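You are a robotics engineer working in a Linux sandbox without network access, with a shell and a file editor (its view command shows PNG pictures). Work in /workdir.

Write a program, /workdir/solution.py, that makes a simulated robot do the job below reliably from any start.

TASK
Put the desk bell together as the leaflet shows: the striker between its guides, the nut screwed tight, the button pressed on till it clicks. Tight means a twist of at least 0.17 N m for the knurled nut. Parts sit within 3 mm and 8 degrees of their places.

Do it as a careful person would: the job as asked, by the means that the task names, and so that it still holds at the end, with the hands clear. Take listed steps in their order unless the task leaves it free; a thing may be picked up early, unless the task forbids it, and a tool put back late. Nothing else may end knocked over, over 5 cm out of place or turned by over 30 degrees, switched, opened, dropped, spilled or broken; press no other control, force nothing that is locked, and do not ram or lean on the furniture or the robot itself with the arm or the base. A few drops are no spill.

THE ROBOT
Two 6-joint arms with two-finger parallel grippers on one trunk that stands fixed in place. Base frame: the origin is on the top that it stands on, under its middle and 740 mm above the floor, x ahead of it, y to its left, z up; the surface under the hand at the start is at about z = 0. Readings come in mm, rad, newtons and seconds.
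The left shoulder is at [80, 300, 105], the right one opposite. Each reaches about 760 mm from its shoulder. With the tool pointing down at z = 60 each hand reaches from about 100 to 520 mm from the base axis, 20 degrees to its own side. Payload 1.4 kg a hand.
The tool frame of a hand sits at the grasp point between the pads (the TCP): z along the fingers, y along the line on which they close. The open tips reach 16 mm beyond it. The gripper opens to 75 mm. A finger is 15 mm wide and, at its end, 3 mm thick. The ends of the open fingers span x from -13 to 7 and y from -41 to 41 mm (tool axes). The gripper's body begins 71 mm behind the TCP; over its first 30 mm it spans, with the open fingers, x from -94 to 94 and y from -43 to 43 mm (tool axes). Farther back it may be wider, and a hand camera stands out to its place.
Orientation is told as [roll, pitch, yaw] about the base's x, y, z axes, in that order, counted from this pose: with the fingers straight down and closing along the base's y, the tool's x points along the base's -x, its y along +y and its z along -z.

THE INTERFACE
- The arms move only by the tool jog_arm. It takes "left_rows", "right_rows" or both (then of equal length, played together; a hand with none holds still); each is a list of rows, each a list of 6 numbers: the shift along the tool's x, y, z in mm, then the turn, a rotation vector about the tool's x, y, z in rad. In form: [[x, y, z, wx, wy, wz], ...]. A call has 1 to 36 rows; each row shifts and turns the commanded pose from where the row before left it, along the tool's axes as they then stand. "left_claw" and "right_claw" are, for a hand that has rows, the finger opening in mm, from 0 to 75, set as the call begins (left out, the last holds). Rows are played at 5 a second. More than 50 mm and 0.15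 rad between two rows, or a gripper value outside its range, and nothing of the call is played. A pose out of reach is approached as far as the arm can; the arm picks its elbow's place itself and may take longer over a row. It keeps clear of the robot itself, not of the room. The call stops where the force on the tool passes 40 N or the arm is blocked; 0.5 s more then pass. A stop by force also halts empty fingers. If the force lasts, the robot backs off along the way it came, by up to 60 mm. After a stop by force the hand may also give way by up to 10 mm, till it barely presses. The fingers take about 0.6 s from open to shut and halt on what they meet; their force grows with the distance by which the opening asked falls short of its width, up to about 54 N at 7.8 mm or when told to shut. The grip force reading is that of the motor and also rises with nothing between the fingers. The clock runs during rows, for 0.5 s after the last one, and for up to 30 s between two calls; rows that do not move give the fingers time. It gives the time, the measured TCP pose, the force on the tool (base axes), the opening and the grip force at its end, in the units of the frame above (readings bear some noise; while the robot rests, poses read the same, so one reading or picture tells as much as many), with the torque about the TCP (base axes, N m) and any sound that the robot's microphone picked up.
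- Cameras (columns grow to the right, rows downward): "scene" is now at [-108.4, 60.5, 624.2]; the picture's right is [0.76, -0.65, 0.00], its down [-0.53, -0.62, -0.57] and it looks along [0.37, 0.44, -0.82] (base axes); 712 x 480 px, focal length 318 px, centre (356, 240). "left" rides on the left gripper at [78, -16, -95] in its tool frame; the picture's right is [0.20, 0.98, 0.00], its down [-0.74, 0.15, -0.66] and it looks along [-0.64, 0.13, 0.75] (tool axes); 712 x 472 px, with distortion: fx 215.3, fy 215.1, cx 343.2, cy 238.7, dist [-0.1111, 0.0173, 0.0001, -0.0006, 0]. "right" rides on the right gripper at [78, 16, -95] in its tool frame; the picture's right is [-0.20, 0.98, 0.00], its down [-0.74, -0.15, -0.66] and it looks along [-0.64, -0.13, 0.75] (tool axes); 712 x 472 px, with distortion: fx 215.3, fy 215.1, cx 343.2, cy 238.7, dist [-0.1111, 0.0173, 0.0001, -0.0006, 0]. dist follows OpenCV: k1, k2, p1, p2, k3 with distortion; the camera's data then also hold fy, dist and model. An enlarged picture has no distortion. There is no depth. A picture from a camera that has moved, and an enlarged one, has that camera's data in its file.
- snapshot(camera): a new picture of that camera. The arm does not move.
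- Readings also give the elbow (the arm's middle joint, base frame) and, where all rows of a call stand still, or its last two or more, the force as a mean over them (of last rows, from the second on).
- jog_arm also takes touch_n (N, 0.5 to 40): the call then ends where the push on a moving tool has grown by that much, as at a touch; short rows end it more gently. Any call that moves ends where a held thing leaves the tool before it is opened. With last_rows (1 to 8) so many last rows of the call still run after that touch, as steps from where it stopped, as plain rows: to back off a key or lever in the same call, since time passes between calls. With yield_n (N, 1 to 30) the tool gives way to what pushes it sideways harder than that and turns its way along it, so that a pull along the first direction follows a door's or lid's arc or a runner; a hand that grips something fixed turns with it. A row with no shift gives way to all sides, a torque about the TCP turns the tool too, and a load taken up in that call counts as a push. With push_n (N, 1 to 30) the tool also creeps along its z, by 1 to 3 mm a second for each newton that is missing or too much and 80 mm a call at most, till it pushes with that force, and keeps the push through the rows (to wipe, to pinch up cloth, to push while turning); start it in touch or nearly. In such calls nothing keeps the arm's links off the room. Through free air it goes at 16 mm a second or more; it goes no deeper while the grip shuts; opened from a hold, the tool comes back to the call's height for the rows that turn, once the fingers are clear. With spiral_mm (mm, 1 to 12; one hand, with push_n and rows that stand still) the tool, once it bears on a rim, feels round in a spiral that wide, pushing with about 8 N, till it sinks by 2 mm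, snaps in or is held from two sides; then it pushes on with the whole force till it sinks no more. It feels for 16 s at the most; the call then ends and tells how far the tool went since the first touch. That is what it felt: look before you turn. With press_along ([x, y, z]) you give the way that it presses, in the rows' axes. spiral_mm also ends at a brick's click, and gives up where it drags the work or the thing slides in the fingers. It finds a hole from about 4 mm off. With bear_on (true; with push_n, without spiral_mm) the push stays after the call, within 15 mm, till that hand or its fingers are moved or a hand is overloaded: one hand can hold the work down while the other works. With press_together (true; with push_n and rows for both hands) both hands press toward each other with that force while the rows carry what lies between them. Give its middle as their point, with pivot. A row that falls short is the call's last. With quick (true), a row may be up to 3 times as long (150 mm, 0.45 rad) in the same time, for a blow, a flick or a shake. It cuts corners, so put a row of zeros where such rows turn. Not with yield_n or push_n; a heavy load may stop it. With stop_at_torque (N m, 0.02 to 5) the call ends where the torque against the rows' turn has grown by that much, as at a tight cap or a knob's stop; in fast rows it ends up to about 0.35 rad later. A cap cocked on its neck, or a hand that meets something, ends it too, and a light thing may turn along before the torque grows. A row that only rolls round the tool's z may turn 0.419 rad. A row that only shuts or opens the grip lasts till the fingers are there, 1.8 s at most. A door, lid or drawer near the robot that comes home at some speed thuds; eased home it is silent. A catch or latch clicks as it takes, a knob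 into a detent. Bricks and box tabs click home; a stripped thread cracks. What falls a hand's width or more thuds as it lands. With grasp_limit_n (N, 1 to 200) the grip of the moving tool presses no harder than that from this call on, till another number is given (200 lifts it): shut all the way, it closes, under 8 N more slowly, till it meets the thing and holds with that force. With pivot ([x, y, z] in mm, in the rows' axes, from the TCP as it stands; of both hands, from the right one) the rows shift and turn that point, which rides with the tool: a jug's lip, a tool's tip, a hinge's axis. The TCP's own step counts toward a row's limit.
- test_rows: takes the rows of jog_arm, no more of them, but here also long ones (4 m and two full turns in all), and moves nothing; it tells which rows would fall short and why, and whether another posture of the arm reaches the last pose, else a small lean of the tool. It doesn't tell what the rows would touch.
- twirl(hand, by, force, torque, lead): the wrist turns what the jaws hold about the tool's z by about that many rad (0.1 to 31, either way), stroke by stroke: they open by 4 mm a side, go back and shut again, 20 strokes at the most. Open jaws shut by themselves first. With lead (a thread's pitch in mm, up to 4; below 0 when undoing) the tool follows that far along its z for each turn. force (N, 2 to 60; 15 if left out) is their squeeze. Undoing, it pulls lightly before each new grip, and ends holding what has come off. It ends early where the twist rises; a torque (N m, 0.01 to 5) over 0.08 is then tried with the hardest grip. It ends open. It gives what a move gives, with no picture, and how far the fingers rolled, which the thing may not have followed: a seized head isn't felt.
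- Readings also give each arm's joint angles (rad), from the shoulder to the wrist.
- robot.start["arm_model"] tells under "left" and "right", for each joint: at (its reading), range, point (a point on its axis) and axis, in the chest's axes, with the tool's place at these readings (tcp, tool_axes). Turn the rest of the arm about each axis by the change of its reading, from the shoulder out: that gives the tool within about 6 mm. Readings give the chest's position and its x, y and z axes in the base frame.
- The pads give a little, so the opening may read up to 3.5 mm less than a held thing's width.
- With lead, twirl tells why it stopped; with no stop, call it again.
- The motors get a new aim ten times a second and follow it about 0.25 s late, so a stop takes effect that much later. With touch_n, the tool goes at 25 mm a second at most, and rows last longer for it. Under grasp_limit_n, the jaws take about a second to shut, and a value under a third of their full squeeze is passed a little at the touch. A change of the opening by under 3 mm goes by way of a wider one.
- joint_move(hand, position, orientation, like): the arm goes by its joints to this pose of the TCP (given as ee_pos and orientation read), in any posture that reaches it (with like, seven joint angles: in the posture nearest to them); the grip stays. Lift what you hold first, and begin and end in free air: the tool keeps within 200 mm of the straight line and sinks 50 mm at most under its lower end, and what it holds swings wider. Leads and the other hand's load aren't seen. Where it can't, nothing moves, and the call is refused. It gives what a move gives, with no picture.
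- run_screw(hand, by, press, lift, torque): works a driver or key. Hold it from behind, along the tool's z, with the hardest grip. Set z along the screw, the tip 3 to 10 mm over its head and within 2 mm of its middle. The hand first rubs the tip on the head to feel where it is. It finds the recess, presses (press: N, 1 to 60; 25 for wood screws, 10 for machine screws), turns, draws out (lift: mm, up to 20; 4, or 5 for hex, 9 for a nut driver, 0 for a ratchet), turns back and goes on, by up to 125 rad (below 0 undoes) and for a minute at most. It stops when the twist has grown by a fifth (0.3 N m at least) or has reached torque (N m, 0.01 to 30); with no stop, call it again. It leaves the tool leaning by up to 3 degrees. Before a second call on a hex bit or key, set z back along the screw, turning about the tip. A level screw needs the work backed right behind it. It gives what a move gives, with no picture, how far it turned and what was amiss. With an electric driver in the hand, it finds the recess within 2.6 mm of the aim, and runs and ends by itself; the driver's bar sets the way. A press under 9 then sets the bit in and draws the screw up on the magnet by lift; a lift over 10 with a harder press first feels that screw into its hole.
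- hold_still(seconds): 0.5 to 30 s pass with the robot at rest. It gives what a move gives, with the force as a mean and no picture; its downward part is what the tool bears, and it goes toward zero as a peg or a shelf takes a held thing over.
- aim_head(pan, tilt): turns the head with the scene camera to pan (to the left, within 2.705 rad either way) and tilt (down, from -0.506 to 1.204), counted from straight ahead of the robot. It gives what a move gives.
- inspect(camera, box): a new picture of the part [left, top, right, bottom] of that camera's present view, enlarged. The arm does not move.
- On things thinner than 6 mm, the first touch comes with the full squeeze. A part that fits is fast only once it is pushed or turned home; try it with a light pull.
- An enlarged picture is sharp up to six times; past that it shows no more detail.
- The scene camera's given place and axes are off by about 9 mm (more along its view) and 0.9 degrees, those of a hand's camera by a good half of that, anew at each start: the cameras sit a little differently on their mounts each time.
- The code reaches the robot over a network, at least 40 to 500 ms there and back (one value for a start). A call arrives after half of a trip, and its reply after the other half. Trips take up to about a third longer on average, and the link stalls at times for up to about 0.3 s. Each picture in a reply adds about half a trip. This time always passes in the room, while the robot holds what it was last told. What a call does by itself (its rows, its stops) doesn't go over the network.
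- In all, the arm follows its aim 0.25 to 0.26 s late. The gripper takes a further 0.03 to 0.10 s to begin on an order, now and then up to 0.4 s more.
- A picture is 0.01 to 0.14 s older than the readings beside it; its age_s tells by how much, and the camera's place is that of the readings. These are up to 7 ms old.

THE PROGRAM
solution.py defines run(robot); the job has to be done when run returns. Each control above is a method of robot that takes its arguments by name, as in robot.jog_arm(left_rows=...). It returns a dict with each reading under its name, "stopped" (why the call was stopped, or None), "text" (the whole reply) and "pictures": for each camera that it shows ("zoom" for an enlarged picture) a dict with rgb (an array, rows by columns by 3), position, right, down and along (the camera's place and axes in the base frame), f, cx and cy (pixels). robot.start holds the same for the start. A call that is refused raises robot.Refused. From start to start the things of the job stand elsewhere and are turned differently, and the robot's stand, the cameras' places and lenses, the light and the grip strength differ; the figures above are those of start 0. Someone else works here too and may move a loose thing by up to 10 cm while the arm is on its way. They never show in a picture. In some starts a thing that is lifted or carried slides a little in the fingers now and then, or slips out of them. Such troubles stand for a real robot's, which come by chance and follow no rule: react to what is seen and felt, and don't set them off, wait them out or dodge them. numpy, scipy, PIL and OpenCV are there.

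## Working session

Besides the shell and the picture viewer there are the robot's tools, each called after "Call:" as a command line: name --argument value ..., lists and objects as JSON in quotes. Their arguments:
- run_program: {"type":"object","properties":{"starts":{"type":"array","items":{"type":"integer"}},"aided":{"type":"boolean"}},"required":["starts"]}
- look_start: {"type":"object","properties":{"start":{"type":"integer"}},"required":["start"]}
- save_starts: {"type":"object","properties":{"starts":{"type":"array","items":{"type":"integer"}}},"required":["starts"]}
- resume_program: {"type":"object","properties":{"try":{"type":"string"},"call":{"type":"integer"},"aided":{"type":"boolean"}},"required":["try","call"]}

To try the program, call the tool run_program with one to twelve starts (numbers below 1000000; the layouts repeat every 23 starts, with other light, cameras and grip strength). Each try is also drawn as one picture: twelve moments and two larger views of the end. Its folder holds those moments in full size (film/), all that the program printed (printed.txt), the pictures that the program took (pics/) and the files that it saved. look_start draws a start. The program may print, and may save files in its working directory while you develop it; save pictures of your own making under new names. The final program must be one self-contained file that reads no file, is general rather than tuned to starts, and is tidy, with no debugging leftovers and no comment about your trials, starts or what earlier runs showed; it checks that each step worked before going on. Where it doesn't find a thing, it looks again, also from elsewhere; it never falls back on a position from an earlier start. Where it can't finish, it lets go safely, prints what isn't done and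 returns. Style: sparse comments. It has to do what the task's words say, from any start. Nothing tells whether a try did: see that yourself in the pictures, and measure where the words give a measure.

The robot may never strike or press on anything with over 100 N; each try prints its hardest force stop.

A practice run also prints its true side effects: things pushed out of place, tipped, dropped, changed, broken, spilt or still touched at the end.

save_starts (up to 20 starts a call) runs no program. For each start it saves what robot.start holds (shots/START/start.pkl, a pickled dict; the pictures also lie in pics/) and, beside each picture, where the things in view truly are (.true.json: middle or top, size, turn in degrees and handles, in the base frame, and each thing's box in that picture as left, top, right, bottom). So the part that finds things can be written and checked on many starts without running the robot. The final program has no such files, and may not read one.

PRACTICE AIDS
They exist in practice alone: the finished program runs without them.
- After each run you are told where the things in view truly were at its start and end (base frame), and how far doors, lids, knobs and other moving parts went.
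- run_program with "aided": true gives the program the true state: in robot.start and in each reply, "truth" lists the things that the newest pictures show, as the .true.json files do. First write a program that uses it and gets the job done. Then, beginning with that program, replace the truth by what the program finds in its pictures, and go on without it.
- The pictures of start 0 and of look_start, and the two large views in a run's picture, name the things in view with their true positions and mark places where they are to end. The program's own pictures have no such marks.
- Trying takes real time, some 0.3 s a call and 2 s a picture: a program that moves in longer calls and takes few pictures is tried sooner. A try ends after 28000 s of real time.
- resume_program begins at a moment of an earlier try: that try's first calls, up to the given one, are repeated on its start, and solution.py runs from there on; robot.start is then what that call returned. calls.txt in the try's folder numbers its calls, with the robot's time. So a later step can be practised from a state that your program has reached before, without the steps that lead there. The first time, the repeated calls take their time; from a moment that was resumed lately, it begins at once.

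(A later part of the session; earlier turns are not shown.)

```bash
cd /workdir && ls && cat tmp/w2.py && wc -l src/*.py && ls runs 2>/dev/null | tail -20
```

```text
an1.py
an2.py
an3.py
arm0.py
cal0.py
cal1.py
dev.py
exp.py
geo.py
geo2.py
geo3.py
geo4.py
kin.py
lg.py
lib.py
mk.sh
mkd.sh
mkfinal.py
mont.py
ov.py
pics
py
runs
shots
solution.py
src
start0
summ.py
tab.py
tmp
view.py
vis.py
import pickle,base64,zlib,sys,re
src=''.join(open(f).read() for f in sorted(__import__('glob').glob('src/[a-h]_*.py')))+open('src/z_dev.py').read()
exec(src)
print=_print
Job.note=lambda *a:None
class Fake:
    class Refused(Exception): pass
    start=None
    def test_rows(self,**k): return {'text':''}
def load(run,cp): return restore(Fake(),open(f'runs/{run}/cp_{cp}.txt').read())
if __name__=='__main__':
  for run,cp,part in (('061_start410','beforeplunger',PLUNGER),('061_start409','beforenut',NUT)):
    job=load(run,cp); arm=job.arm
    print('leaflet',job.room.leaflet[:3,3],np.degrees(yaw_of(job.room.leaflet)),job.bias)
    def put(q): arm.q=q-job.body.offset(q); arm.aim=arm.q.copy()
    arm.width=min(75,2*part.radius+16)
    grip,T=job.choose(grips(part),job.onward); W=T@grip.pose
    job.places.pop(part); job.grip=grip; arm.width=grip.width
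    put(job.chain.solve(backed(T,W,26)))
    st=job.bell_stance(grip); turn=yaw_of(inv(job.places[FOOT])@st[1]@job.hold)
    B=job.over(max(job.meeting(part)-part.entry,POST_TOP)+11,turn)
    path=job.room.way(B,job.load())
    for q in path[::3]: print(apply(job.chain.fk(q)@job.hold,[0,0,0]),q,job.room.gap(q,arm.width,load=job.load()),job.room.clearance(q,arm.width))
   161 src/a_kin.py
   236 src/b_vis.py
   104 src/c_parts.py
   283 src/d_body.py
   183 src/e_plan.py
   209 src/f_eye.py
   201 src/g_scout.py
   529 src/h_job.py
     7 src/t1.py
    16 src/t10.py
    19 src/t11.py
    24 src/t12.py
    14 src/t13.py
    68 src/t14.py
    15 src/t15.py
    48 src/t2.py
    53 src/t3.py
    24 src/t4.py
    23 src/t5.py
    46 src/t6.py
    26 src/t7.py
    31 src/t8.py
    10 src/t9.py
    11 src/y_run.py
    78 src/z_dev.py
  2419 total
065_start400
065_start403
065_start404
065_start405
065_start406
065_start407
065_start409
065_start411
066_start412
066_start413
066_start414
066_start415
066_start416
066_start417
066_start418
066_start419
066_start420
066_start421
066_start422
066_start424
```

```bash
cd /workdir && cat src/e_plan.py
```

```text
PAD = np.array([(6.4, 15.8), (-5.5, 15.6), (-29.4, -15), (6.7, -15)])
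HULL = np.array([(x, y, z) for x in (-94, -60, -25, 10) for y in (-45, 0, 45) for z in (-71, -101, -140)]
                + [(x, y, z) for x in (45, 72, 98) for y in (-38, 6) for z in (-74, -120)], float)
FINGER_BALLS = ((0, 0, 6, 12), (2, 10, -37, 13), (-34, 4, -24, 15), (-2, 17, -66, 16), (-59, -6, -72, 42))
CAMERA_BALLS = ((81, -21, -72, 10), (87, -17, -104, 19))
MAST = np.array([(0, 0, 0), (-165.0, 0, 600)])
TILTS = (0, 0.12, 0.25, 0.38, 0.5, 0.62, 0.72, -0.15, -0.3, -0.42, -0.55, -0.7)


def in_hand(tilt, tips):
    """The pose, in the tool's frame, of an upright thing with the lowest fingertip that high on it.
    Its x points to the camera's side, to which the hand leans by tilt."""
    up, out = np.array([-np.sin(tilt), 0, -np.cos(tilt)]), np.array([np.cos(tilt), 0, -np.sin(tilt)])
    h, o = PAD @ up[::2], PAD @ out[::2]
    h, low = h - h.min() - 3, h.min()
    cuts = [o[i] + (o[i - 1] - o[i]) * h[i] / (h[i] - h[i - 1]) for i in range(4) if h[i] * h[i - 1] < 0]
    return pose(np.c_[out, np.cross(up, out), up], out * np.mean(cuts) + up * (low - tips))


class Grip:
    """A way to hold a part: its pose in the tool's frame, its width there, and whether it can go on the bell so."""

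    def __init__(self, part, tilt, turn=0.0, handle=None, roll=0.0):
        x, y, self.width, tips = handle or (0, 0, 2 * part.radius, part.tips)
        self.part, self.tilt, self.opening, self.thin = part, tilt, min(75, self.width + 16), tips == 0
        tips = max(tips, abs(roll) * self.opening / 2 - part.rest)
        self.point = np.array([x, y, tips + 3])
        self.pose = in_hand(tilt, tips) @ turned(upright(yaw=turn) @ upright([-x, -y, 0]), [roll, 0, 0], UP * (tips + 3))
        self.level = Grip(part, tilt, turn, handle) if roll else self
        self.cost = 3 * abs(tilt) + 0.5 * abs(np.sin(turn)) + 0.3 * bool(handle) + 15 * abs(roll)
        self.fits = not handle or -18 * np.cos(turn) - 36 * max(tilt, 0) > 13.2

    def restated(self):
        """The same hold, told for the upright part."""
        grip = copy.copy(self)
        if self.part is not self.part.whole:
            grip.part, grip.pose, grip.point = self.part.whole, self.pose @ self.part.pose, apply(inv(self.part.pose), self.point)
            grip.level = grip
        return grip

    def pads(self):
        return np.array([(x, s * self.width / 2, z) for x, z in PAD for s in (-1, 1)])

    def height(self, T, level=0.0):
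        """How far the tool can sink from T before the fingers meet the table or the part meets that level."""
        rim = outline(self.part.solids, apply(inv(self.pose), [0, 1e3, 0]))[0]
        return min(apply(T, self.pads())[:, 2].min(), apply(T @ self.pose, rim)[:, 2].min() - level)


def grips(part):
    """All ways to hold a part, the best first."""
    ways = list(itertools.product(TILTS, (0, -0.2, 0.2) if part in (STRIKER, SPACER, NUT, BUTTON) else (0,)))
    if part is STRIKER:
        found = [Grip(part, t, a) for t in TILTS for a in (0, -0.2, 0.2, -0.4, 0.4) if t < 0.4 or abs(a) < 0.3]
        found += [Grip(part, t, PI) for t in TILTS if t > -0.2]
        found += [Grip(part, t, PI + a, (HAMMER[0], 0, 11, 7.2), roll) for t, roll in ways for a in np.arange(-10, 10) * 0.31]
    else:
        found = [Grip(part, t, a, roll=roll) for t, roll in ways for a in ((0,) if part.round else (0, PI))]
        found += [Grip(part, t, a, handle) for t in TILTS for a in (-PI / 2, PI / 2) for handle in part.handles]
    return sorted(found, key=lambda grip: grip.cost)


def to_segment(P, a, b):
    s = np.clip((P - a) @ (b - a) / ((b - a) @ (b - a)), 0, 1)
    return np.linalg.norm(P - a - np.outer(s, b - a), axis=1)


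def backed(T, W, rise):
    """A tool pose drawn back from a thing at W: along the fingers from the table, straight up from a peg or the bell."""
    return shifted(T, rise * (T[:3, 2] / T[2, 2] if W[2, 3] < 4 else UP))


class Room:
    """What stands where, and the ways for the hand between it."""

    def __init__(self, arm):
        self.arm, self.chain = arm, arm.chain
        self.places, self.built, self.strays, self.leaflet, self.tried = {}, {}, set(), None, []

    def to_leaflet(self, P):
        if self.leaflet is None:
            return np.full(len(P), 1e3)
        x, y, z = apply(inv(self.leaflet), P).T
        return np.max([abs(x) - 210, z * 0.5 - y * 0.866 - 84, y - 97, z - 265], 0)

    def clearance(self, links, opening):
        """About how far, in mm, the hand is from where the robot would hold it off its own body."""
        T, _, joints = self.chain.frames(links - self.arm.body.x[:6])
        balls = np.r_[[(x, s * (opening / 2 + y), z, r) for s in (-1, 1) for x, y, z, r in FINGER_BALLS], CAMERA_BALLS]
        P, base = apply(T, balls[:, :3]), np.r_[self.chain.base, 44]
        gaps = [to_segment(P, base - [0, 71, 0], base + [0, 71, 0]) - 39, np.linalg.norm(P - joints[1], axis=1) - 44,
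                to_segment(P, joints[1], joints[2]) - 27, to_segment(P, *MAST) - 65]
        return (gaps - balls[:, 3]).min()

    def gap(self, links, opening, skip=(), load=()):
        """The least room, in mm, round the hand and what it carries."""
        T, _, joints = self.chain.frames(links)
        tips = [(x, s * (opening / 2 + y), z) for s in (-1, 1) for x, y, z in
                ((6, 2, 16), (-6, 2, 16), (7, 6, -5), (-22, 6, -5), (7, 14, -30), (-20, 14, -30), (-42, 8, -30), (7, 18, -52), (-58, 10, -52))]
        hull = apply(T, HULL)
        P = np.r_[hull, apply(T, [*tips, *load])]
        base = np.r_[self.chain.base, 0]
        gaps = [hull[:, 2] - 8, self.to_leaflet(P) - 15, self.to_leaflet(joints[2:]) - 60,
                to_segment(np.r_[P, joints[3:]], *MAST) - 55, np.linalg.norm(joints[3:, :2], axis=1) - 78,
                to_segment(P, base, base + 100 * UP) - 34, to_segment(P, joints[1], joints[2]) - 22,
                (abs(P - base) - [36, 100, 6]).max(1)]
        bell = [(42, 6), (39, 13), (24, 19), (8, POST_TOP)] + [(part.reach, part.height + z) for part, z in self.built.items()]
        margin = 1 if any(part.whole in self.strays for part in skip) else 5
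        for part, W in self.places.items():
            if part not in skip:
                d = np.linalg.norm(P[:, :2] - W[:2, 3], axis=1)
                for radius, top in bell if part is FOOT else [(part.reach, part.height)]:
                    gaps.append(np.maximum(d - radius, P[:, 2] - W[2, 3] - top) - margin)
        return min(g.min() for g in gaps)

    def stances(self, W, grip, rise, turning, side=0.0):
        """Tool poses for a grip on a thing at W from which it can rise that far, as (cost, pose, clearance), the best first."""
        found, back = [], inv(grip.pose)
        for a in np.arange(-16, 16) * PI / 16 if turning else [0]:
            T = W @ upright(yaw=a) @ back
            links = self.chain.rough(T)
            if self.arm.slack(links) > 0:
                high = self.chain.rough(backed(T, W, rise))
                slack = min(self.arm.slack(links), self.arm.slack(high))
                clearance = slack > 0 and min(self.clearance(q, grip.opening) for q in (links, high))
                if slack > 0 and clearance > -3:
                    cost = 0.4 * abs(abs(links[5]) - side) + 8 * max(0.12 - slack, 0) + 1.5 * max(0.75 - links[2], 0)
                    cost += 2 * sum(abs(T - B)[:3, :3].max() < 0.3 and abs(T - B).max() < 25 for B in self.tried)
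                    found.append((cost + 0.25 * max(16 - clearance, 0), T, clearance))
        return sorted(found, key=lambda c: c[0])

    def stance(self, W, grip, rise, turning, side=0.0, skip=()):
        best = None
        for cost, T, clearance in self.stances(W, grip, rise, turning, side):
            if best and cost > best[0]:
                break
            path = [self.chain.rough(backed(T, W, z * rise)) for z in (1, 0.5, 0, 0.5, 1)]
            gap = min(self.gap(q, grip.opening, skip) for q in path[:3:2])
            cost += 0.05 * max(20 - gap, 0)
            if gap > 0 and (not best or cost < best[0]) and (clearance > 12 or self.arm.allows(path)):
                best = cost, T
        return best

    def free(self, links, skip=(), load=()):
        return self.gap(links, self.arm.width, skip, load) > 12 and self.clearance(links, self.arm.width) > 15

    def raised(self, T, rise, out=0):
        """True joint angles for the pose lifted and taken up to out mm toward the middle of the arm's reach, leaning as the arm needs."""
        away, tip = self.chain.outward(T[:3, 3]), apply(T, TIP)
        shift = rise * UP + away * np.clip(290 - self.chain.polar(tip)[0], -out, out)
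        for lean in np.arange(0, 1.0, 0.08):
            links = self.chain.rough(shifted(turned(T, np.cross(away, UP) * lean, tip), shift))
            if self.arm.slack(links) > -0.02:
                return links

    def way(self, B, load):
        """A path from here to the tool pose B: up, across and down."""
        def room(path):
            return np.min([(self.gap(q, arm.width, load=load), self.clearance(q, arm.width)) for q in path], 0)

        arm, best = self.arm, (14, None)
        A, a, b = arm.tool, arm.links, self.chain.solve(B)
        low = [apply(T, [TIP, *load])[:, 2].min() for T in (A, B)]
        wanted = np.minimum(room([a, b]) - 1, [6, 14])
        for inward, height, out in itertools.product((0, 1), (80, 110, 150, 200), (0, 40, 80, 130)):
            high = [self.raised(T, max(height - z, 0), out) if z < height - 3 or out else q for T, z, q in zip((A, B), low, (a, b))]
            if any(q is None for q in high):
                continue
            if inward:
                high = [high[0], drawn_in(high[0]), drawn_in(high[1]), high[1]]
            across = np.concatenate([np.linspace(p, q, 2 + int(abs(q - p).max() / 0.07)) for p, q in zip(high, high[1:])])
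            dip = min(apply(self.chain.fk(q), [TIP, *load])[:, 2].min() for q in across)
            legs = [p + (q - p) * s for p, q in ((a, high[0]), (b, high[-1])) for s in (0.33, 0.67)]
            short = max(*(wanted - room(across)), *(wanted - room(legs) - [6, 0]), 72 - dip)
            if short < best[0]:
                best = short, [a, *high, b]
            if short <= 0:
                break
        if not best[1]:
            raise Again('no clear way for the arm')
        return [q for p, r in zip(best[1], best[1][1:]) if abs(r - p).max() > 0.003 for q in arm.swing(p, r)] or [b]
```

```bash
cd /workdir && cat src/h_job.py
```

```text
CIRCUIT = ((125, 0, 0.2), (95, 0.9, 0), (90, 1.7, 0), (100, 1.3, 0.4), (90, 0, -0.15), (95, -1.0, 0.35), (88, -1.6, 0))
GLANCES = [(95, yaw, lean) for lean in (0.1, -0.2, 0.4, -0.5) for yaw in (0, 1.3, -1.3)]


class Job(Scout):
    """The steps of the leaflet, each one checked and begun anew where it didn't work."""

    why, tight = None, False

    def attempt(self, step, *args):
        try:
            step(*args)
            return True
        except (Again, self.robot.Refused) as why:
            self.why = why
            self.note('AGAIN', None, None, why)
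        with contextlib.suppress(Again, self.robot.Refused):
            self.back_off()
        return False

    def persist(self, step, *args):
        if not any(self.attempt(step, *args) for _ in range(14)):
            raise Failed(self.why)

    def back_off(self):
        arm = self.arm
        if self.held and self.empty():
            self.note('lost', None, None, self.held.name, arm.width, arm.tool[:3, 3])
            self.lose()
        if arm.adrift:
            arm.rest()
        low = apply(arm.tool, [TIP, *self.load()])[:, 2].min()
        links = self.room.raised(arm.tool, min(85 - low, 45))
        if low < 80 and links is not None:
            arm.follow(arm.swing(arm.links, links, 60))

    def empty(self):
        return self.arm.width < max(self.grip.width - 4, 1)

    def near(self, thing, p):
        return thing in self.places and np.linalg.norm(self.places[thing][:2, 3] - p[:2]) < 10

    def lose(self):
        """Enters where a part that has left the fingers may have come down."""
        part, p = self.held.whole, apply(self.arm.tool @ self.hold, UP * self.held.entry)
        self.grip, self.traces[part] = None, p
        self.strays.add(part)
        if self.near(FOOT, p):
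            self.built[part] = part.seat + 5 * (part is NUT)
        elif self.near(PEGS.get(part), p):
            self.places[part] = shifted(self.places[PEGS[part]], UP * part.rest)

    def move(self, T, speed=50, free=True):
        if not self.arm.line(T, speed, free=free) and np.linalg.norm((self.arm.tool - T)[:3, 3]) > 5:
            raise Again('the arm was stopped')

    def confirm(self, part, doubt, view=None):
        """Sights a part; the step is begun anew where it has been moved."""
        was = self.places[part]
        if not (self.sight(part, doubt, view) or self.sight(part, doubt + 15)):
            self.traces[part.whole] = self.places.pop(part)[:3, 3]
            raise Again(f'the {part.name} is not where it was')
        if np.linalg.norm((self.places[part] - was)[:2, 3]) > doubt + 8:
            raise Again(f'the {part.name} has moved')

    def visit(self, part, vantages):
        """Looks at a part from the first of these vantages that the arm can take."""
        self.locate(part.whole)
        self.spread(min(75, 2 * part.radius + 16))
        poses = (self.vantage(self.places[part][:3, 3], part, *vantage) for vantage in vantages)
        T = next((T for T in poses if T is not None), None)
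        if T is None:
            raise Again(f'the hand can not get over the {part.name}')
        self.travel(T)
        if not self.gauged:
            self.gauge_fingers()
        self.confirm(part, 35 if part in self.unsure else 10)

    def identify(self, form):
        """Tells how a fallen part lies, from close looks from several sides."""
        part, p, matches = form.whole, apply(self.places.pop(form), form.middle) * [1, 1, 0], []
        self.unsure.remove(form)
        self.spread(5)
        for T in itertools.islice((T for glance in GLANCES for T in [self.vantage(p, part, *glance)] if T is not None), 3):
            self.travel(T)
            C = self.arm.camera
            view = self.arm.picture(apply(inv(C), p + corners(form, 25)))
            for way in (way for way in self.missing() if way.whole is part):
                matches += sorted(self.spot(way, view, C, [p], 22, 0.4), key=lambda c: -c[0])[:1]
        self.note('identify', None, None, [(NAME[id(way)], round(share, 2)) for share, way, _ in matches])
        if not matches:
            self.blanks.append(p)
            raise Again(f'the {part.name} is not to be made out')
        _, form, W = max(matches, key=lambda c: c[0] + sum(share - 0.4 for share, way, V in matches
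                                                           if way is c[1] and abs(V - c[2])[:2, 3].max() < 15))
        backwards = form in FALLS[NUT] and W[:3, 0] @ self.axis < 0
        self.places[form] = W @ upright(yaw=PI * backwards)
        self.confirm(form, 12)
        return form

    def calibrate(self):
        """Learns the arm's errors from the foot, seen from several sides."""
        seen = sum(self.attempt(self.visit, FOOT, [vantage]) for vantage in CIRCUIT)
        for vantage in CIRCUIT:
            seen += seen < 5 and self.attempt(self.visit, FOOT, [vantage])
        self.note('body', None, None, seen, self.body.x[:27] * 1000)
        if seen < 3:
            raise Failed('the hand could not be measured against the foot')

    def meeting(self, part):
        """The height on the bell at which a part first meets it."""
        return PLUNGER.seat + PLUNGER.height if part is BUTTON else POST_TOP

    def bell_stance(self, grip):
        part = grip.part
        rise = self.meeting(part) + 12 - part.entry - part.seat
        return grip.fits and self.room.stance(self.on_bell(part.seat), grip.level, rise, part.round, 1.4, [FOOT, part])

    def table_stance(self, W, grip):
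        under = [thing for thing in (FOOT, *PEGS.values()) if self.near(thing, W[:3, 3])]
        return self.room.stance(W, grip, 28, grip.part.round, skip=[grip.part] + under)

    def righting(self, grip):
        """A stance for letting go of a fallen part so that it tips upright, or from its head onto its side."""
        part, options = grip.part, []
        for tilt in TILTS:
            H, release = in_hand(tilt, 0), copy.copy(grip)
            up = (inv(H) @ grip.pose @ part.pose)[2, 2]
            gain = lean_of(part.pose) - np.arccos(abs(up) if part.whole in (SPACER, WASHER) else up)
            if gain > 1.05:
                release.pose = in_hand(tilt, -grip.height(inv(H)))
                stances = (self.room.stance(upright(spot), release, 28, True, skip=[part]) for spot in self.free_spots(part)[:30:6])
                options += [(cost + 8 * (PI / 2 - gain), T) for cost, T in itertools.islice(filter(None, stances), 1)]
        return min(options, key=lambda c: c[0], default=None)

    def onward(self, grip):
        """The stance that follows on a pick."""
        return self.righting(grip) if grip.part.toppled else self.bell_stance(grip.restated())

    def choose(self, options, then):
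        """The best grip and tool pose on a standing part among those that also have the stance that `then` gives."""
        best = None
        for grip in options:
            if best and grip.cost > best[0]:
                break
            W = self.places[grip.part]
            put = self.room.stances(W, grip, 28, grip.part.round) and then(grip)
            take = put and self.table_stance(W, grip)
            if take and (not best or grip.cost + take[0] + put[0] < best[0]):
                best = grip.cost + take[0] + put[0], grip, take[1]
        return best and best[1:]

    def free_spots(self, part):
        """Clear places within the patch of table that things have stood on, those best for the arm first."""
        stood = {**{other.whole: W[:3, 3] for other, W in self.places.items()}, **self.taken}
        patch = cv2.convexHull(np.float32([np.zeros(2), self.chain.base] + [p[:2] for p in stood.values()]))
        spots = np.array([np.r_[self.chain.base + r * np.array([np.cos(a), np.sin(a)]), 0]
                          for r in range(150, 430, 20) for a in np.arange(-1.5, 1.3, 0.08)])
        gaps = [self.room.to_leaflet(spots) - 40, np.linalg.norm(spots, axis=1) - 130]
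        gaps += [np.linalg.norm((spots - W[:3, 3])[:, :2], axis=1) - other.reach for other, W in self.places.items() if other is not part]
        if WASHER in stood and PLUNGER in stood:
            gaps.append(to_segment(spots, stood[WASHER], stood[PLUNGER]) - 40)
        found = [(abs(self.chain.polar(p)[0] - 270) + 3 * max(80 - gap, 0), p) for p, gap in zip(spots, np.min(gaps, 0))
                 if gap > 25 + part.reach and cv2.pointPolygonTest(patch, (p[0], p[1]), False) > 0]
        return [p for _, p in sorted(found, key=lambda c: c[0])]

    def halts(self, part):
        """Poses on the table from which a part could be taken to the bell."""
        wanted = list(itertools.islice(filter(self.onward, grips(part)), 4))
        for spot in self.free_spots(part)[:30:5] if part is not PLUNGER else ():
            options = []
            for yaw in [0] if part.round else np.arange(18) * PI / 9:
                S = upright(spot, yaw)
                options += [(g.cost + stance[0], yaw) for g in wanted for stance in [self.table_stance(S, g)] if stance]
            for yaw in dict.fromkeys(yaw for _, yaw in sorted(options)):
                yield upright(spot, yaw)

    def ferry(self, part):
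        """Moves a part that no grip can take straight to the bell."""
        options = [g for g in grips(part) if self.room.stances(self.places[part], g, 28, part.round)]
        for S in self.halts(part) if options else ():
            plan = self.choose(options, lambda g: self.table_stance(S, g.level))
            if plan:
                self.pick(part, *plan)
                self.set_down(S)
                return True

    def set_down(self, S):
        stance = self.table_stance(S, self.grip)
        if not stance:
            raise Again(f'the {self.held.name} can not be set down there')
        self.lower(stance[1], S[2, 3])

    def lower(self, T, level=0.0):
        """Takes the tool to T, lowers the held part to that level, lets go and draws back."""
        arm, part, S, floor = self.arm, self.held, T @ self.hold, upright(UP * level)
        self.travel(backed(T, floor, 25))
        self.check_hold()
        self.move(backed(S @ inv(self.hold), floor, 4), 30)
        arm.sink(self.hold[:3, 3], self.grip.height(arm.tool, level) + 1.5)
        W = arm.tool @ self.hold
        self.let_go()
        self.traces[part.whole], self.axis = W[:3, 3], (W @ part.pose)[:3, 2]
        if lean_of(W) < 0.5:
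            self.places[part] = upright([*W[:2, 3], level], yaw_of(W))
        self.move(backed(arm.tool, floor, part.height + 12))

    def reach_round(self, grip):
        """Lowers the open fingers round a standing part until they are lined up with it."""
        arm, part, point = self.arm, grip.part, apply(grip.pose, grip.point)
        for rise in (min(part.height - grip.point[2] + 10, 22), -0.3):
            self.move(backed(self.places[part] @ inv(grip.pose), self.places[part], rise))
            self.confirm(part, 3)
        for _ in range(3):
            miss = apply(self.places[part], grip.point) - apply(arm.tool, point)
            across = arm.tool[:3, 1] @ (miss * [1, 1, 0])
            self.note('miss', None, None, miss, across)
            if not -(0.8 if grip.thin else 1.5) < miss[2] < 3.5:
                arm.sink(point, -miss[2] + 0.5 * np.sign(-miss[2]))
            elif abs(across) > 1.2 or np.linalg.norm(miss[:2]) > 2.5:
                arm.centre(point, apply(arm.tool, point) + miss * [1, 1, 0], 0.8)
            else:
                break
            self.confirm(part, 3)

    def pick(self, part, grip, T):
        arm = self.arm
        self.note('grip', None, None, NAME[id(part)], grip.tilt, grip.width, grip.level is not grip, self.chain.rough(T))
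        W = self.places[part] = T @ grip.pose
        self.room.tried.append(T)
        self.spread(grip.opening)
        self.travel(backed(T, W, 28))
        self.confirm(part, 6)
        self.reach_round(grip)
        self.note('before', None, None, (inv(grip.pose) @ inv(arm.tool) @ self.places[part])[:3, 3])
        arm.grip(0, 6, grasp_limit_n=part.squeeze)
        self.note('shut', None, None, arm.width, arm.reply['left_gripper_force'])
        if abs(arm.width + 1 - grip.width) > 3:
            arm.grip(grip.opening)
            self.unsure.update({part} & set(FALLS.get(part.whole, ())))
            raise Again(f'the fingers missed the {part.name}')
        self.room.tried.clear()
        self.taken.setdefault(part.whole, self.places[part][:3, 3])
        if part in PEGS:
            self.places.setdefault(PEGS[part], upright(self.taken[part] * [1, 1, 0]))
        grip.pose, grip.level = inv(arm.tool) @ self.places.pop(part), grip
        self.grip, self.looks, self.clear, self.body.thing = grip, 0, 0.0, None
        if part is PLUNGER:
            grip.pose, self.looks = self.between_pads(grip.pose), 3
        else:
            self.look_in_hand()
        self.move(backed(arm.tool, W, 26), 40)
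        self.check_hold()

    def check_hold(self, view=None):
        if self.empty() or not self.look_in_hand(view):
            raise Again(f'the {self.held.name} is not held as it was')

    def let_go(self):
        self.arm.grip(self.grip.width + 10, 2)
        self.grip = None

    def look_at_work(self, doubt=2):
        """Gives the held part's pose in the bell's frame."""
        view = self.frame(FOOT, doubt)
        self.check_hold(view)
        self.confirm(FOOT, doubt, view)
        return inv(self.places[FOOT]) @ self.arm.tool @ self.hold

    def over(self, height, turn):
        return self.on_bell(height, turn) @ inv(self.hold)

    def thread(self, part, turn):
        """Lines the held part up with the post and lowers it until it has entered."""
        arm, meet = self.arm, self.meeting(part) - part.entry
        for _ in range(4):
            self.move(self.over(meet + 5, turn), 25)
            for _ in range(5):
                self.look_at_work()
                point, target = apply(self.hold, UP * part.entry), apply(self.places[FOOT], UP * self.meeting(part))
                miss = arm.aside(point, target)
                self.note('aside', None, None, miss, 'gap', (apply(arm.tool, point) - target)[2], 'lean', np.degrees((arm.tool @ self.hold)[:2, 2]))
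                if np.linalg.norm(miss) < 0.55 or lean_of(arm.tool @ self.hold) > 0.1:
                    break
                gap = (apply(arm.tool, point) - target)[2]
                if gap < 1.5:
                    arm.sink(point, gap - 4)
                arm.centre(point, target, 0.35, self.over(meet, turn)[:3, :3] if part is STRIKER else None)
                self.note('centred', None, None, arm.aside(point, target))
            if np.linalg.norm(miss) >= 0.55:
                continue
            arm.sink(point, (apply(arm.tool, point) - target)[2] + (9 if part is PLUNGER else 6))
            self.body.touched(0.3)
            P = self.look_at_work()
            self.note('entered', None, None, apply(P, UP * part.entry) - UP * self.meeting(part), arm.reply['left_wrist_force'])
            if apply(P, UP * part.entry)[2] < self.meeting(part) - (4.5 if part is PLUNGER else 2.2) or part is BUTTON:
                return
            if part is PLUNGER:
                eye = apply(inv(self.places[FOOT]), arm.camera[:3, 3])
                deeper = np.clip((eye[2] - POST_TOP + 0.3) / (eye[2] - P[2, 3]), 0.96, 1.04)
                self.grip.pose = self.body.mount @ at_depths(inv(self.body.mount) @ self.hold, np.zeros(3), [deeper])[0]
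        raise Again(f'the {part.name} did not go on')

    def put_on(self, part):
        arm = self.arm
        stance = self.onward(self.grip)
        if not stance:
            S = next((S for S in self.halts(self.held) if self.table_stance(S, self.grip)), None)
            if S is not None:
                self.set_down(S)
            raise Again(f'the {part.name} has to be gripped anew')
        if self.held.toppled:
            self.lower(stance[1])
            raise Again(f'the {part.name} had to be stood up')
        self.grip = self.grip.restated()
        turn = yaw_of(inv(self.places[FOOT]) @ stance[1] @ self.hold)
        self.travel(self.over(max(self.meeting(part) - part.entry, POST_TOP) + 11, turn))
        self.look_at_work(8)
        arm.clicked = False
        self.thread(part, turn)
        if part is BUTTON:
            self.press((6, 11, 16))
        elif part is not NUT:
            if part is STRIKER:
                self.move(self.over(part.seat + 10, turn), 30, False)
                self.look_at_work()
            tips = apply(inv(self.hold), self.grip.pads())[:, 2].min()
            self.move(self.over(max(part.seat - 0.5, POST_TOP + 2 - tips if part is PLUNGER else 0), turn), 30, False)
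        self.body.touched(0.5)
        if not (part is BUTTON and arm.clicked):
            entry = apply(self.look_at_work(), UP * part.entry)
            self.note('seated', None, None, entry, part.seat + part.entry, arm.reply['left_wrist_force'])
            if entry[2] > min(part.seat + part.entry + 11, self.meeting(part) - 2) or np.linalg.norm(entry[:2]) > 5:
                raise Again(f'the {part.name} did not go down')
        self.let_go()
        self.built[part] = part.seat + 5 * (part is NUT)
        self.move(shifted(arm.tool, UP * max(10, self.meeting(part) + 8 - apply(arm.tool, TIP)[2])))

    def seat_of(self, part):
        """Height and turn of a part on the bell, or None."""
        view = self.frame(FOOT, 3)
        self.confirm(FOOT, 3, view)
        return self.look_on_bell(part, view, self.built[part] + np.arange(-6 if part is NUT else -2, 7, 2))

    def check_seat(self, part):
        """Makes sure that a part is home; one that isn't is entered as waiting again."""
        seen = FOOT in self.places and self.seat_of(part)
        for vantage in CIRCUIT:
            if seen and self.home(part, *seen):
                return
            if self.attempt(self.visit, FOOT, [vantage]):
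                before, seen = seen, self.seat_of(part)
                if before and seen and not self.home(part, *seen):
                    break
        del self.built[part]
        if seen:
            missed_thread = part is NUT and seen[0] < NUT.seat + 2
            self.places[UPTURNED_NUT if missed_thread else part] = self.on_bell(*seen)
        raise Again(f'the {part.name} does not sit right')

    def home(self, part, height, turn):
        return abs(height - self.built[part]) < {NUT: 3, BUTTON: 5}.get(part, 2.5) and (part is not STRIKER or abs(turn) < 0.14)

    def press(self, forces):
        """Presses down on the bell's axis, harder and harder, until it clicks."""
        arm = self.arm
        point, start = apply(self.places[FOOT], UP * BUTTON.seat), arm.links
        for force in forces:
            if not arm.clicked:
                arm.play(arm.bearing([start] * 3, point, [force - 2.5, force]))
                self.note('press', None, None, force, arm.reply['left_wrist_force'], apply(inv(self.places[FOOT]) @ arm.tool, TIP), arm.clicked)
        arm.relax()

    def press_home(self):
        """Presses the button with the shut fingertips."""
        arm, top = self.arm, BUTTON.seat + BUTTON.height
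        self.locate(FOOT)
        plans = ((in_hand(grip.tilt, 0), self.bell_stance(grip)) for grip in grips(BUTTON))
        tips, stance = next((plan for plan in plans if plan[1]), (None, None))
        if not stance:
            raise Failed('the button is out of reach')
        turn = yaw_of(inv(self.places[FOOT]) @ stance[1] @ tips)
        self.spread(3)
        self.travel(self.on_bell(top + 22, turn) @ inv(tips))
        self.confirm(FOOT, 8)
        self.move(self.on_bell(top + 9, turn) @ inv(tips), 30)
        self.confirm(FOOT, 3)
        arm.centre(tips[:3, 3], apply(self.places[FOOT], UP * top), 0.8)
        arm.sink(tips[:3, 3], (arm.tool @ tips)[2, 3] - top - 1)
        self.press((6, 11, 16, 20, 24))
        self.body.touched(0.5)
        self.move(shifted(arm.tool, UP * 15))
        if not arm.clicked:
            raise Again('the button did not click')

    def sweep(self):
        """The grip on the nut that gives the hand its longest stroke, with that stroke's middle and length."""
        arm, axis, best = self.arm, apply(self.places[FOOT], UP * NUT.seat), (-np.inf, None)
        turns = self.chain.polar(axis)[1] + PI - yaw_of(self.places[FOOT]) + np.arange(15, -16, -1) * 0.2
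        for grip in sorted((Grip(NUT, tilt) for tilt in TILTS), key=lambda grip: grip.cost):
            path = {turn: self.chain.rough(self.on_bell(NUT.seat + 1, turn) @ inv(grip.pose)) for turn in turns}
            free = [t for t, q in path.items() if arm.slack(q) > 0.03 and q[2] > 0.7 and self.room.gap(q, 38, [FOOT]) > 0]
            if len(free) > 2 and len(free) - 6 * grip.cost > best[0]:
                aims = arm.bearing([path[t] for t in free[:1] + free], axis, 24)
                free = [t for t, aim in zip(free, aims) if self.room.clearance(aim + self.body.x[:6], 38) > 5]
                for run in (list(run) for ok, run in itertools.groupby(turns, lambda t: t in free) if ok):
                    if len(run) > 2 and len(run) - 6 * grip.cost > best[0]:
                        best = len(run) - 6 * grip.cost, (grip, (run[0] + run[-1]) / 2, run[0] - run[-1])
        if not best[1]:
            raise Failed('the nut is out of reach')
        return best[1]

    def arc(self, T, angles):
        return [self.chain.solve(self.on_bell(0, a) @ inv(self.places[FOOT]) @ T) for a in angles]

    def round_nut(self, grip, level, middle, turn):
        """Takes the open fingers round the nut to that turn from the middle of their sweep."""
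        now = wrap(yaw_of(inv(self.places[FOOT]) @ self.arm.tool @ grip.pose) - middle)
        ease = 0.5 - 0.5 * np.cos(np.linspace(0, PI, int(abs(turn - now) / 0.09) + 4))
        self.arm.follow(self.arc(self.on_bell(level, middle + now) @ inv(grip.pose), (turn - now) * ease[1:]))

    def stroke(self, grip, level, angle):
        """Grips the nut and turns it, bearing on it so that the foot stays put. True once the twist is high."""
        arm, grasp, axis = self.arm, grip.pose[:3, 3], apply(self.places[FOOT], UP * level)
        miss = axis - apply(arm.tool, grasp)  #dev
        for _ in range(3):
            arm.centre(grasp, axis, 0.6)
            high = (apply(arm.tool, grasp) - axis)[2]
            if abs(high) < 1.5:
                break
            arm.sink(grasp, high)
        self.note('regrip', None, None, miss, axis - apply(arm.tool, grasp))
        if abs(arm.grip(0, 5, grasp_limit_n=200) + 1 - grip.width) > 3:
            arm.grip(38)
            raise Again('the fingers missed the nut')
        path = self.arc(arm.tool, np.r_[0, 0, np.arange(0, -angle - 0.01, -0.1)])
        aims = arm.bearing(path, axis, np.r_[10, np.full(len(path) - 2, 18)])
        twists, rows, done, tight = [0], 2, True, False
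        while aims and done and not tight:
            done, aims = arm.play(aims[:rows]), aims[rows:]
            twists.append(arm.reply['left_ft_torque'][2])
            tight = twists[-1] > 0.42 or min(twists[-3:]) > 0.32
            rows = 1 if twists[-1] > 0.19 else 3 if self.built[NUT] < NUT.seat + 1.5 else 9
        self.note('twists', None, None, twists, arm.reply['left_wrist_force'], arm.width)
        arm.relax()
        arm.grip(38, 2)
        self.body.touched(0.7)
        return tight

    def screw(self):
        arm, level = self.arm, NUT.seat + 1
        self.locate(FOOT)
        self.spread(38)
        grip, middle, angle = self.sweep()
        self.note('sweep', None, None, grip.tilt, angle)
        self.travel(self.on_bell(level + 22, middle) @ inv(grip.pose))
        self.confirm(FOOT, 8)
        self.move(self.on_bell(level + 1, middle) @ inv(grip.pose), 30)
        for _ in range(int(50 / angle) + 1):
            self.confirm(FOOT, 4)
            self.round_nut(grip, level, middle, angle / 2)
            seen = self.seat_of(NUT)
            self.built[NUT] = seen[0] if seen else self.built[NUT]
            if self.stroke(grip, level, angle):
                break
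            self.built[NUT] = max(NUT.seat - 0.5, self.built[NUT] - 0.2 * angle)
        else:
            raise Failed('the nut does not get tight')
        self.built[NUT] = NUT.seat - 0.5
        if grip.tilt:
            self.round_nut(grip, level, middle, 0)
        self.move(shifted(arm.tool, UP * 20))
        seen = self.seat_of(NUT)
        if not seen or seen[0] > NUT.seat + 0.3:
            raise Again('the nut is not down')
        self.tight = True

    def take(self, part):
        part = self.locate(part)
        if part in self.unsure and part.whole in self.strays and part.whole in FALLS:
            part = self.identify(part)
        elif part in self.unsure:
            self.visit(part, GLANCES)
        self.spread(min(75, 2 * part.radius + 16))
        plan = self.choose(grips(part), self.onward)
        if plan:
            return self.pick(part, *plan)
        if not self.ferry(part):
            self.traces[part.whole] = self.places.pop(part)[:3, 3]
            raise Again(f'the {part.name} is out of reach')
        raise Again(f'the {part.name} has to be gripped anew')

    def fit(self, part):
        if FOOT not in self.places or FOOT in self.unsure:
            self.visit(FOOT, GLANCES)
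        if part not in self.built:
            if not self.held:
                self.take(part)
            self.put_on(part)
        self.check_seat(part)
        self.done.append(part)

    def work(self):
        if not self.gauged:
            self.persist(self.search_with_head)
            self.calibrate()
            self.attempt(self.search_with_hand, ORDER)
        for part in ORDER[len(self.done):]:
            self.mark('before' + part.name)
            self.persist(self.fit, part)
            if part is NUT:
                self.persist(self.screw)
        if not self.arm.clicked:
            self.persist(self.press_home)

    def undone(self):
        steps = [f'put on the {part.name}' for part in ORDER if part not in self.done]
        return steps + ['tighten the nut'] * (not self.tight) + ['click the button home'] * (not (BUTTON in self.done and self.arm.clicked))

    def leave(self):
        """Sets down what the hand still holds and takes the hand clear."""
        part = self.held
        for spot in [self.taken[part.whole]] * (part.rest > 0) + self.free_spots(part)[:40:8] if part else ():
            if self.held:
                self.attempt(self.set_down, upright(spot, yaw_of(self.arm.tool @ self.hold)))
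        if not self.held:
            self.attempt(self.travel, self.station(self.chain.polar(self.arm.tool[:3, 3])[1], 230))
```

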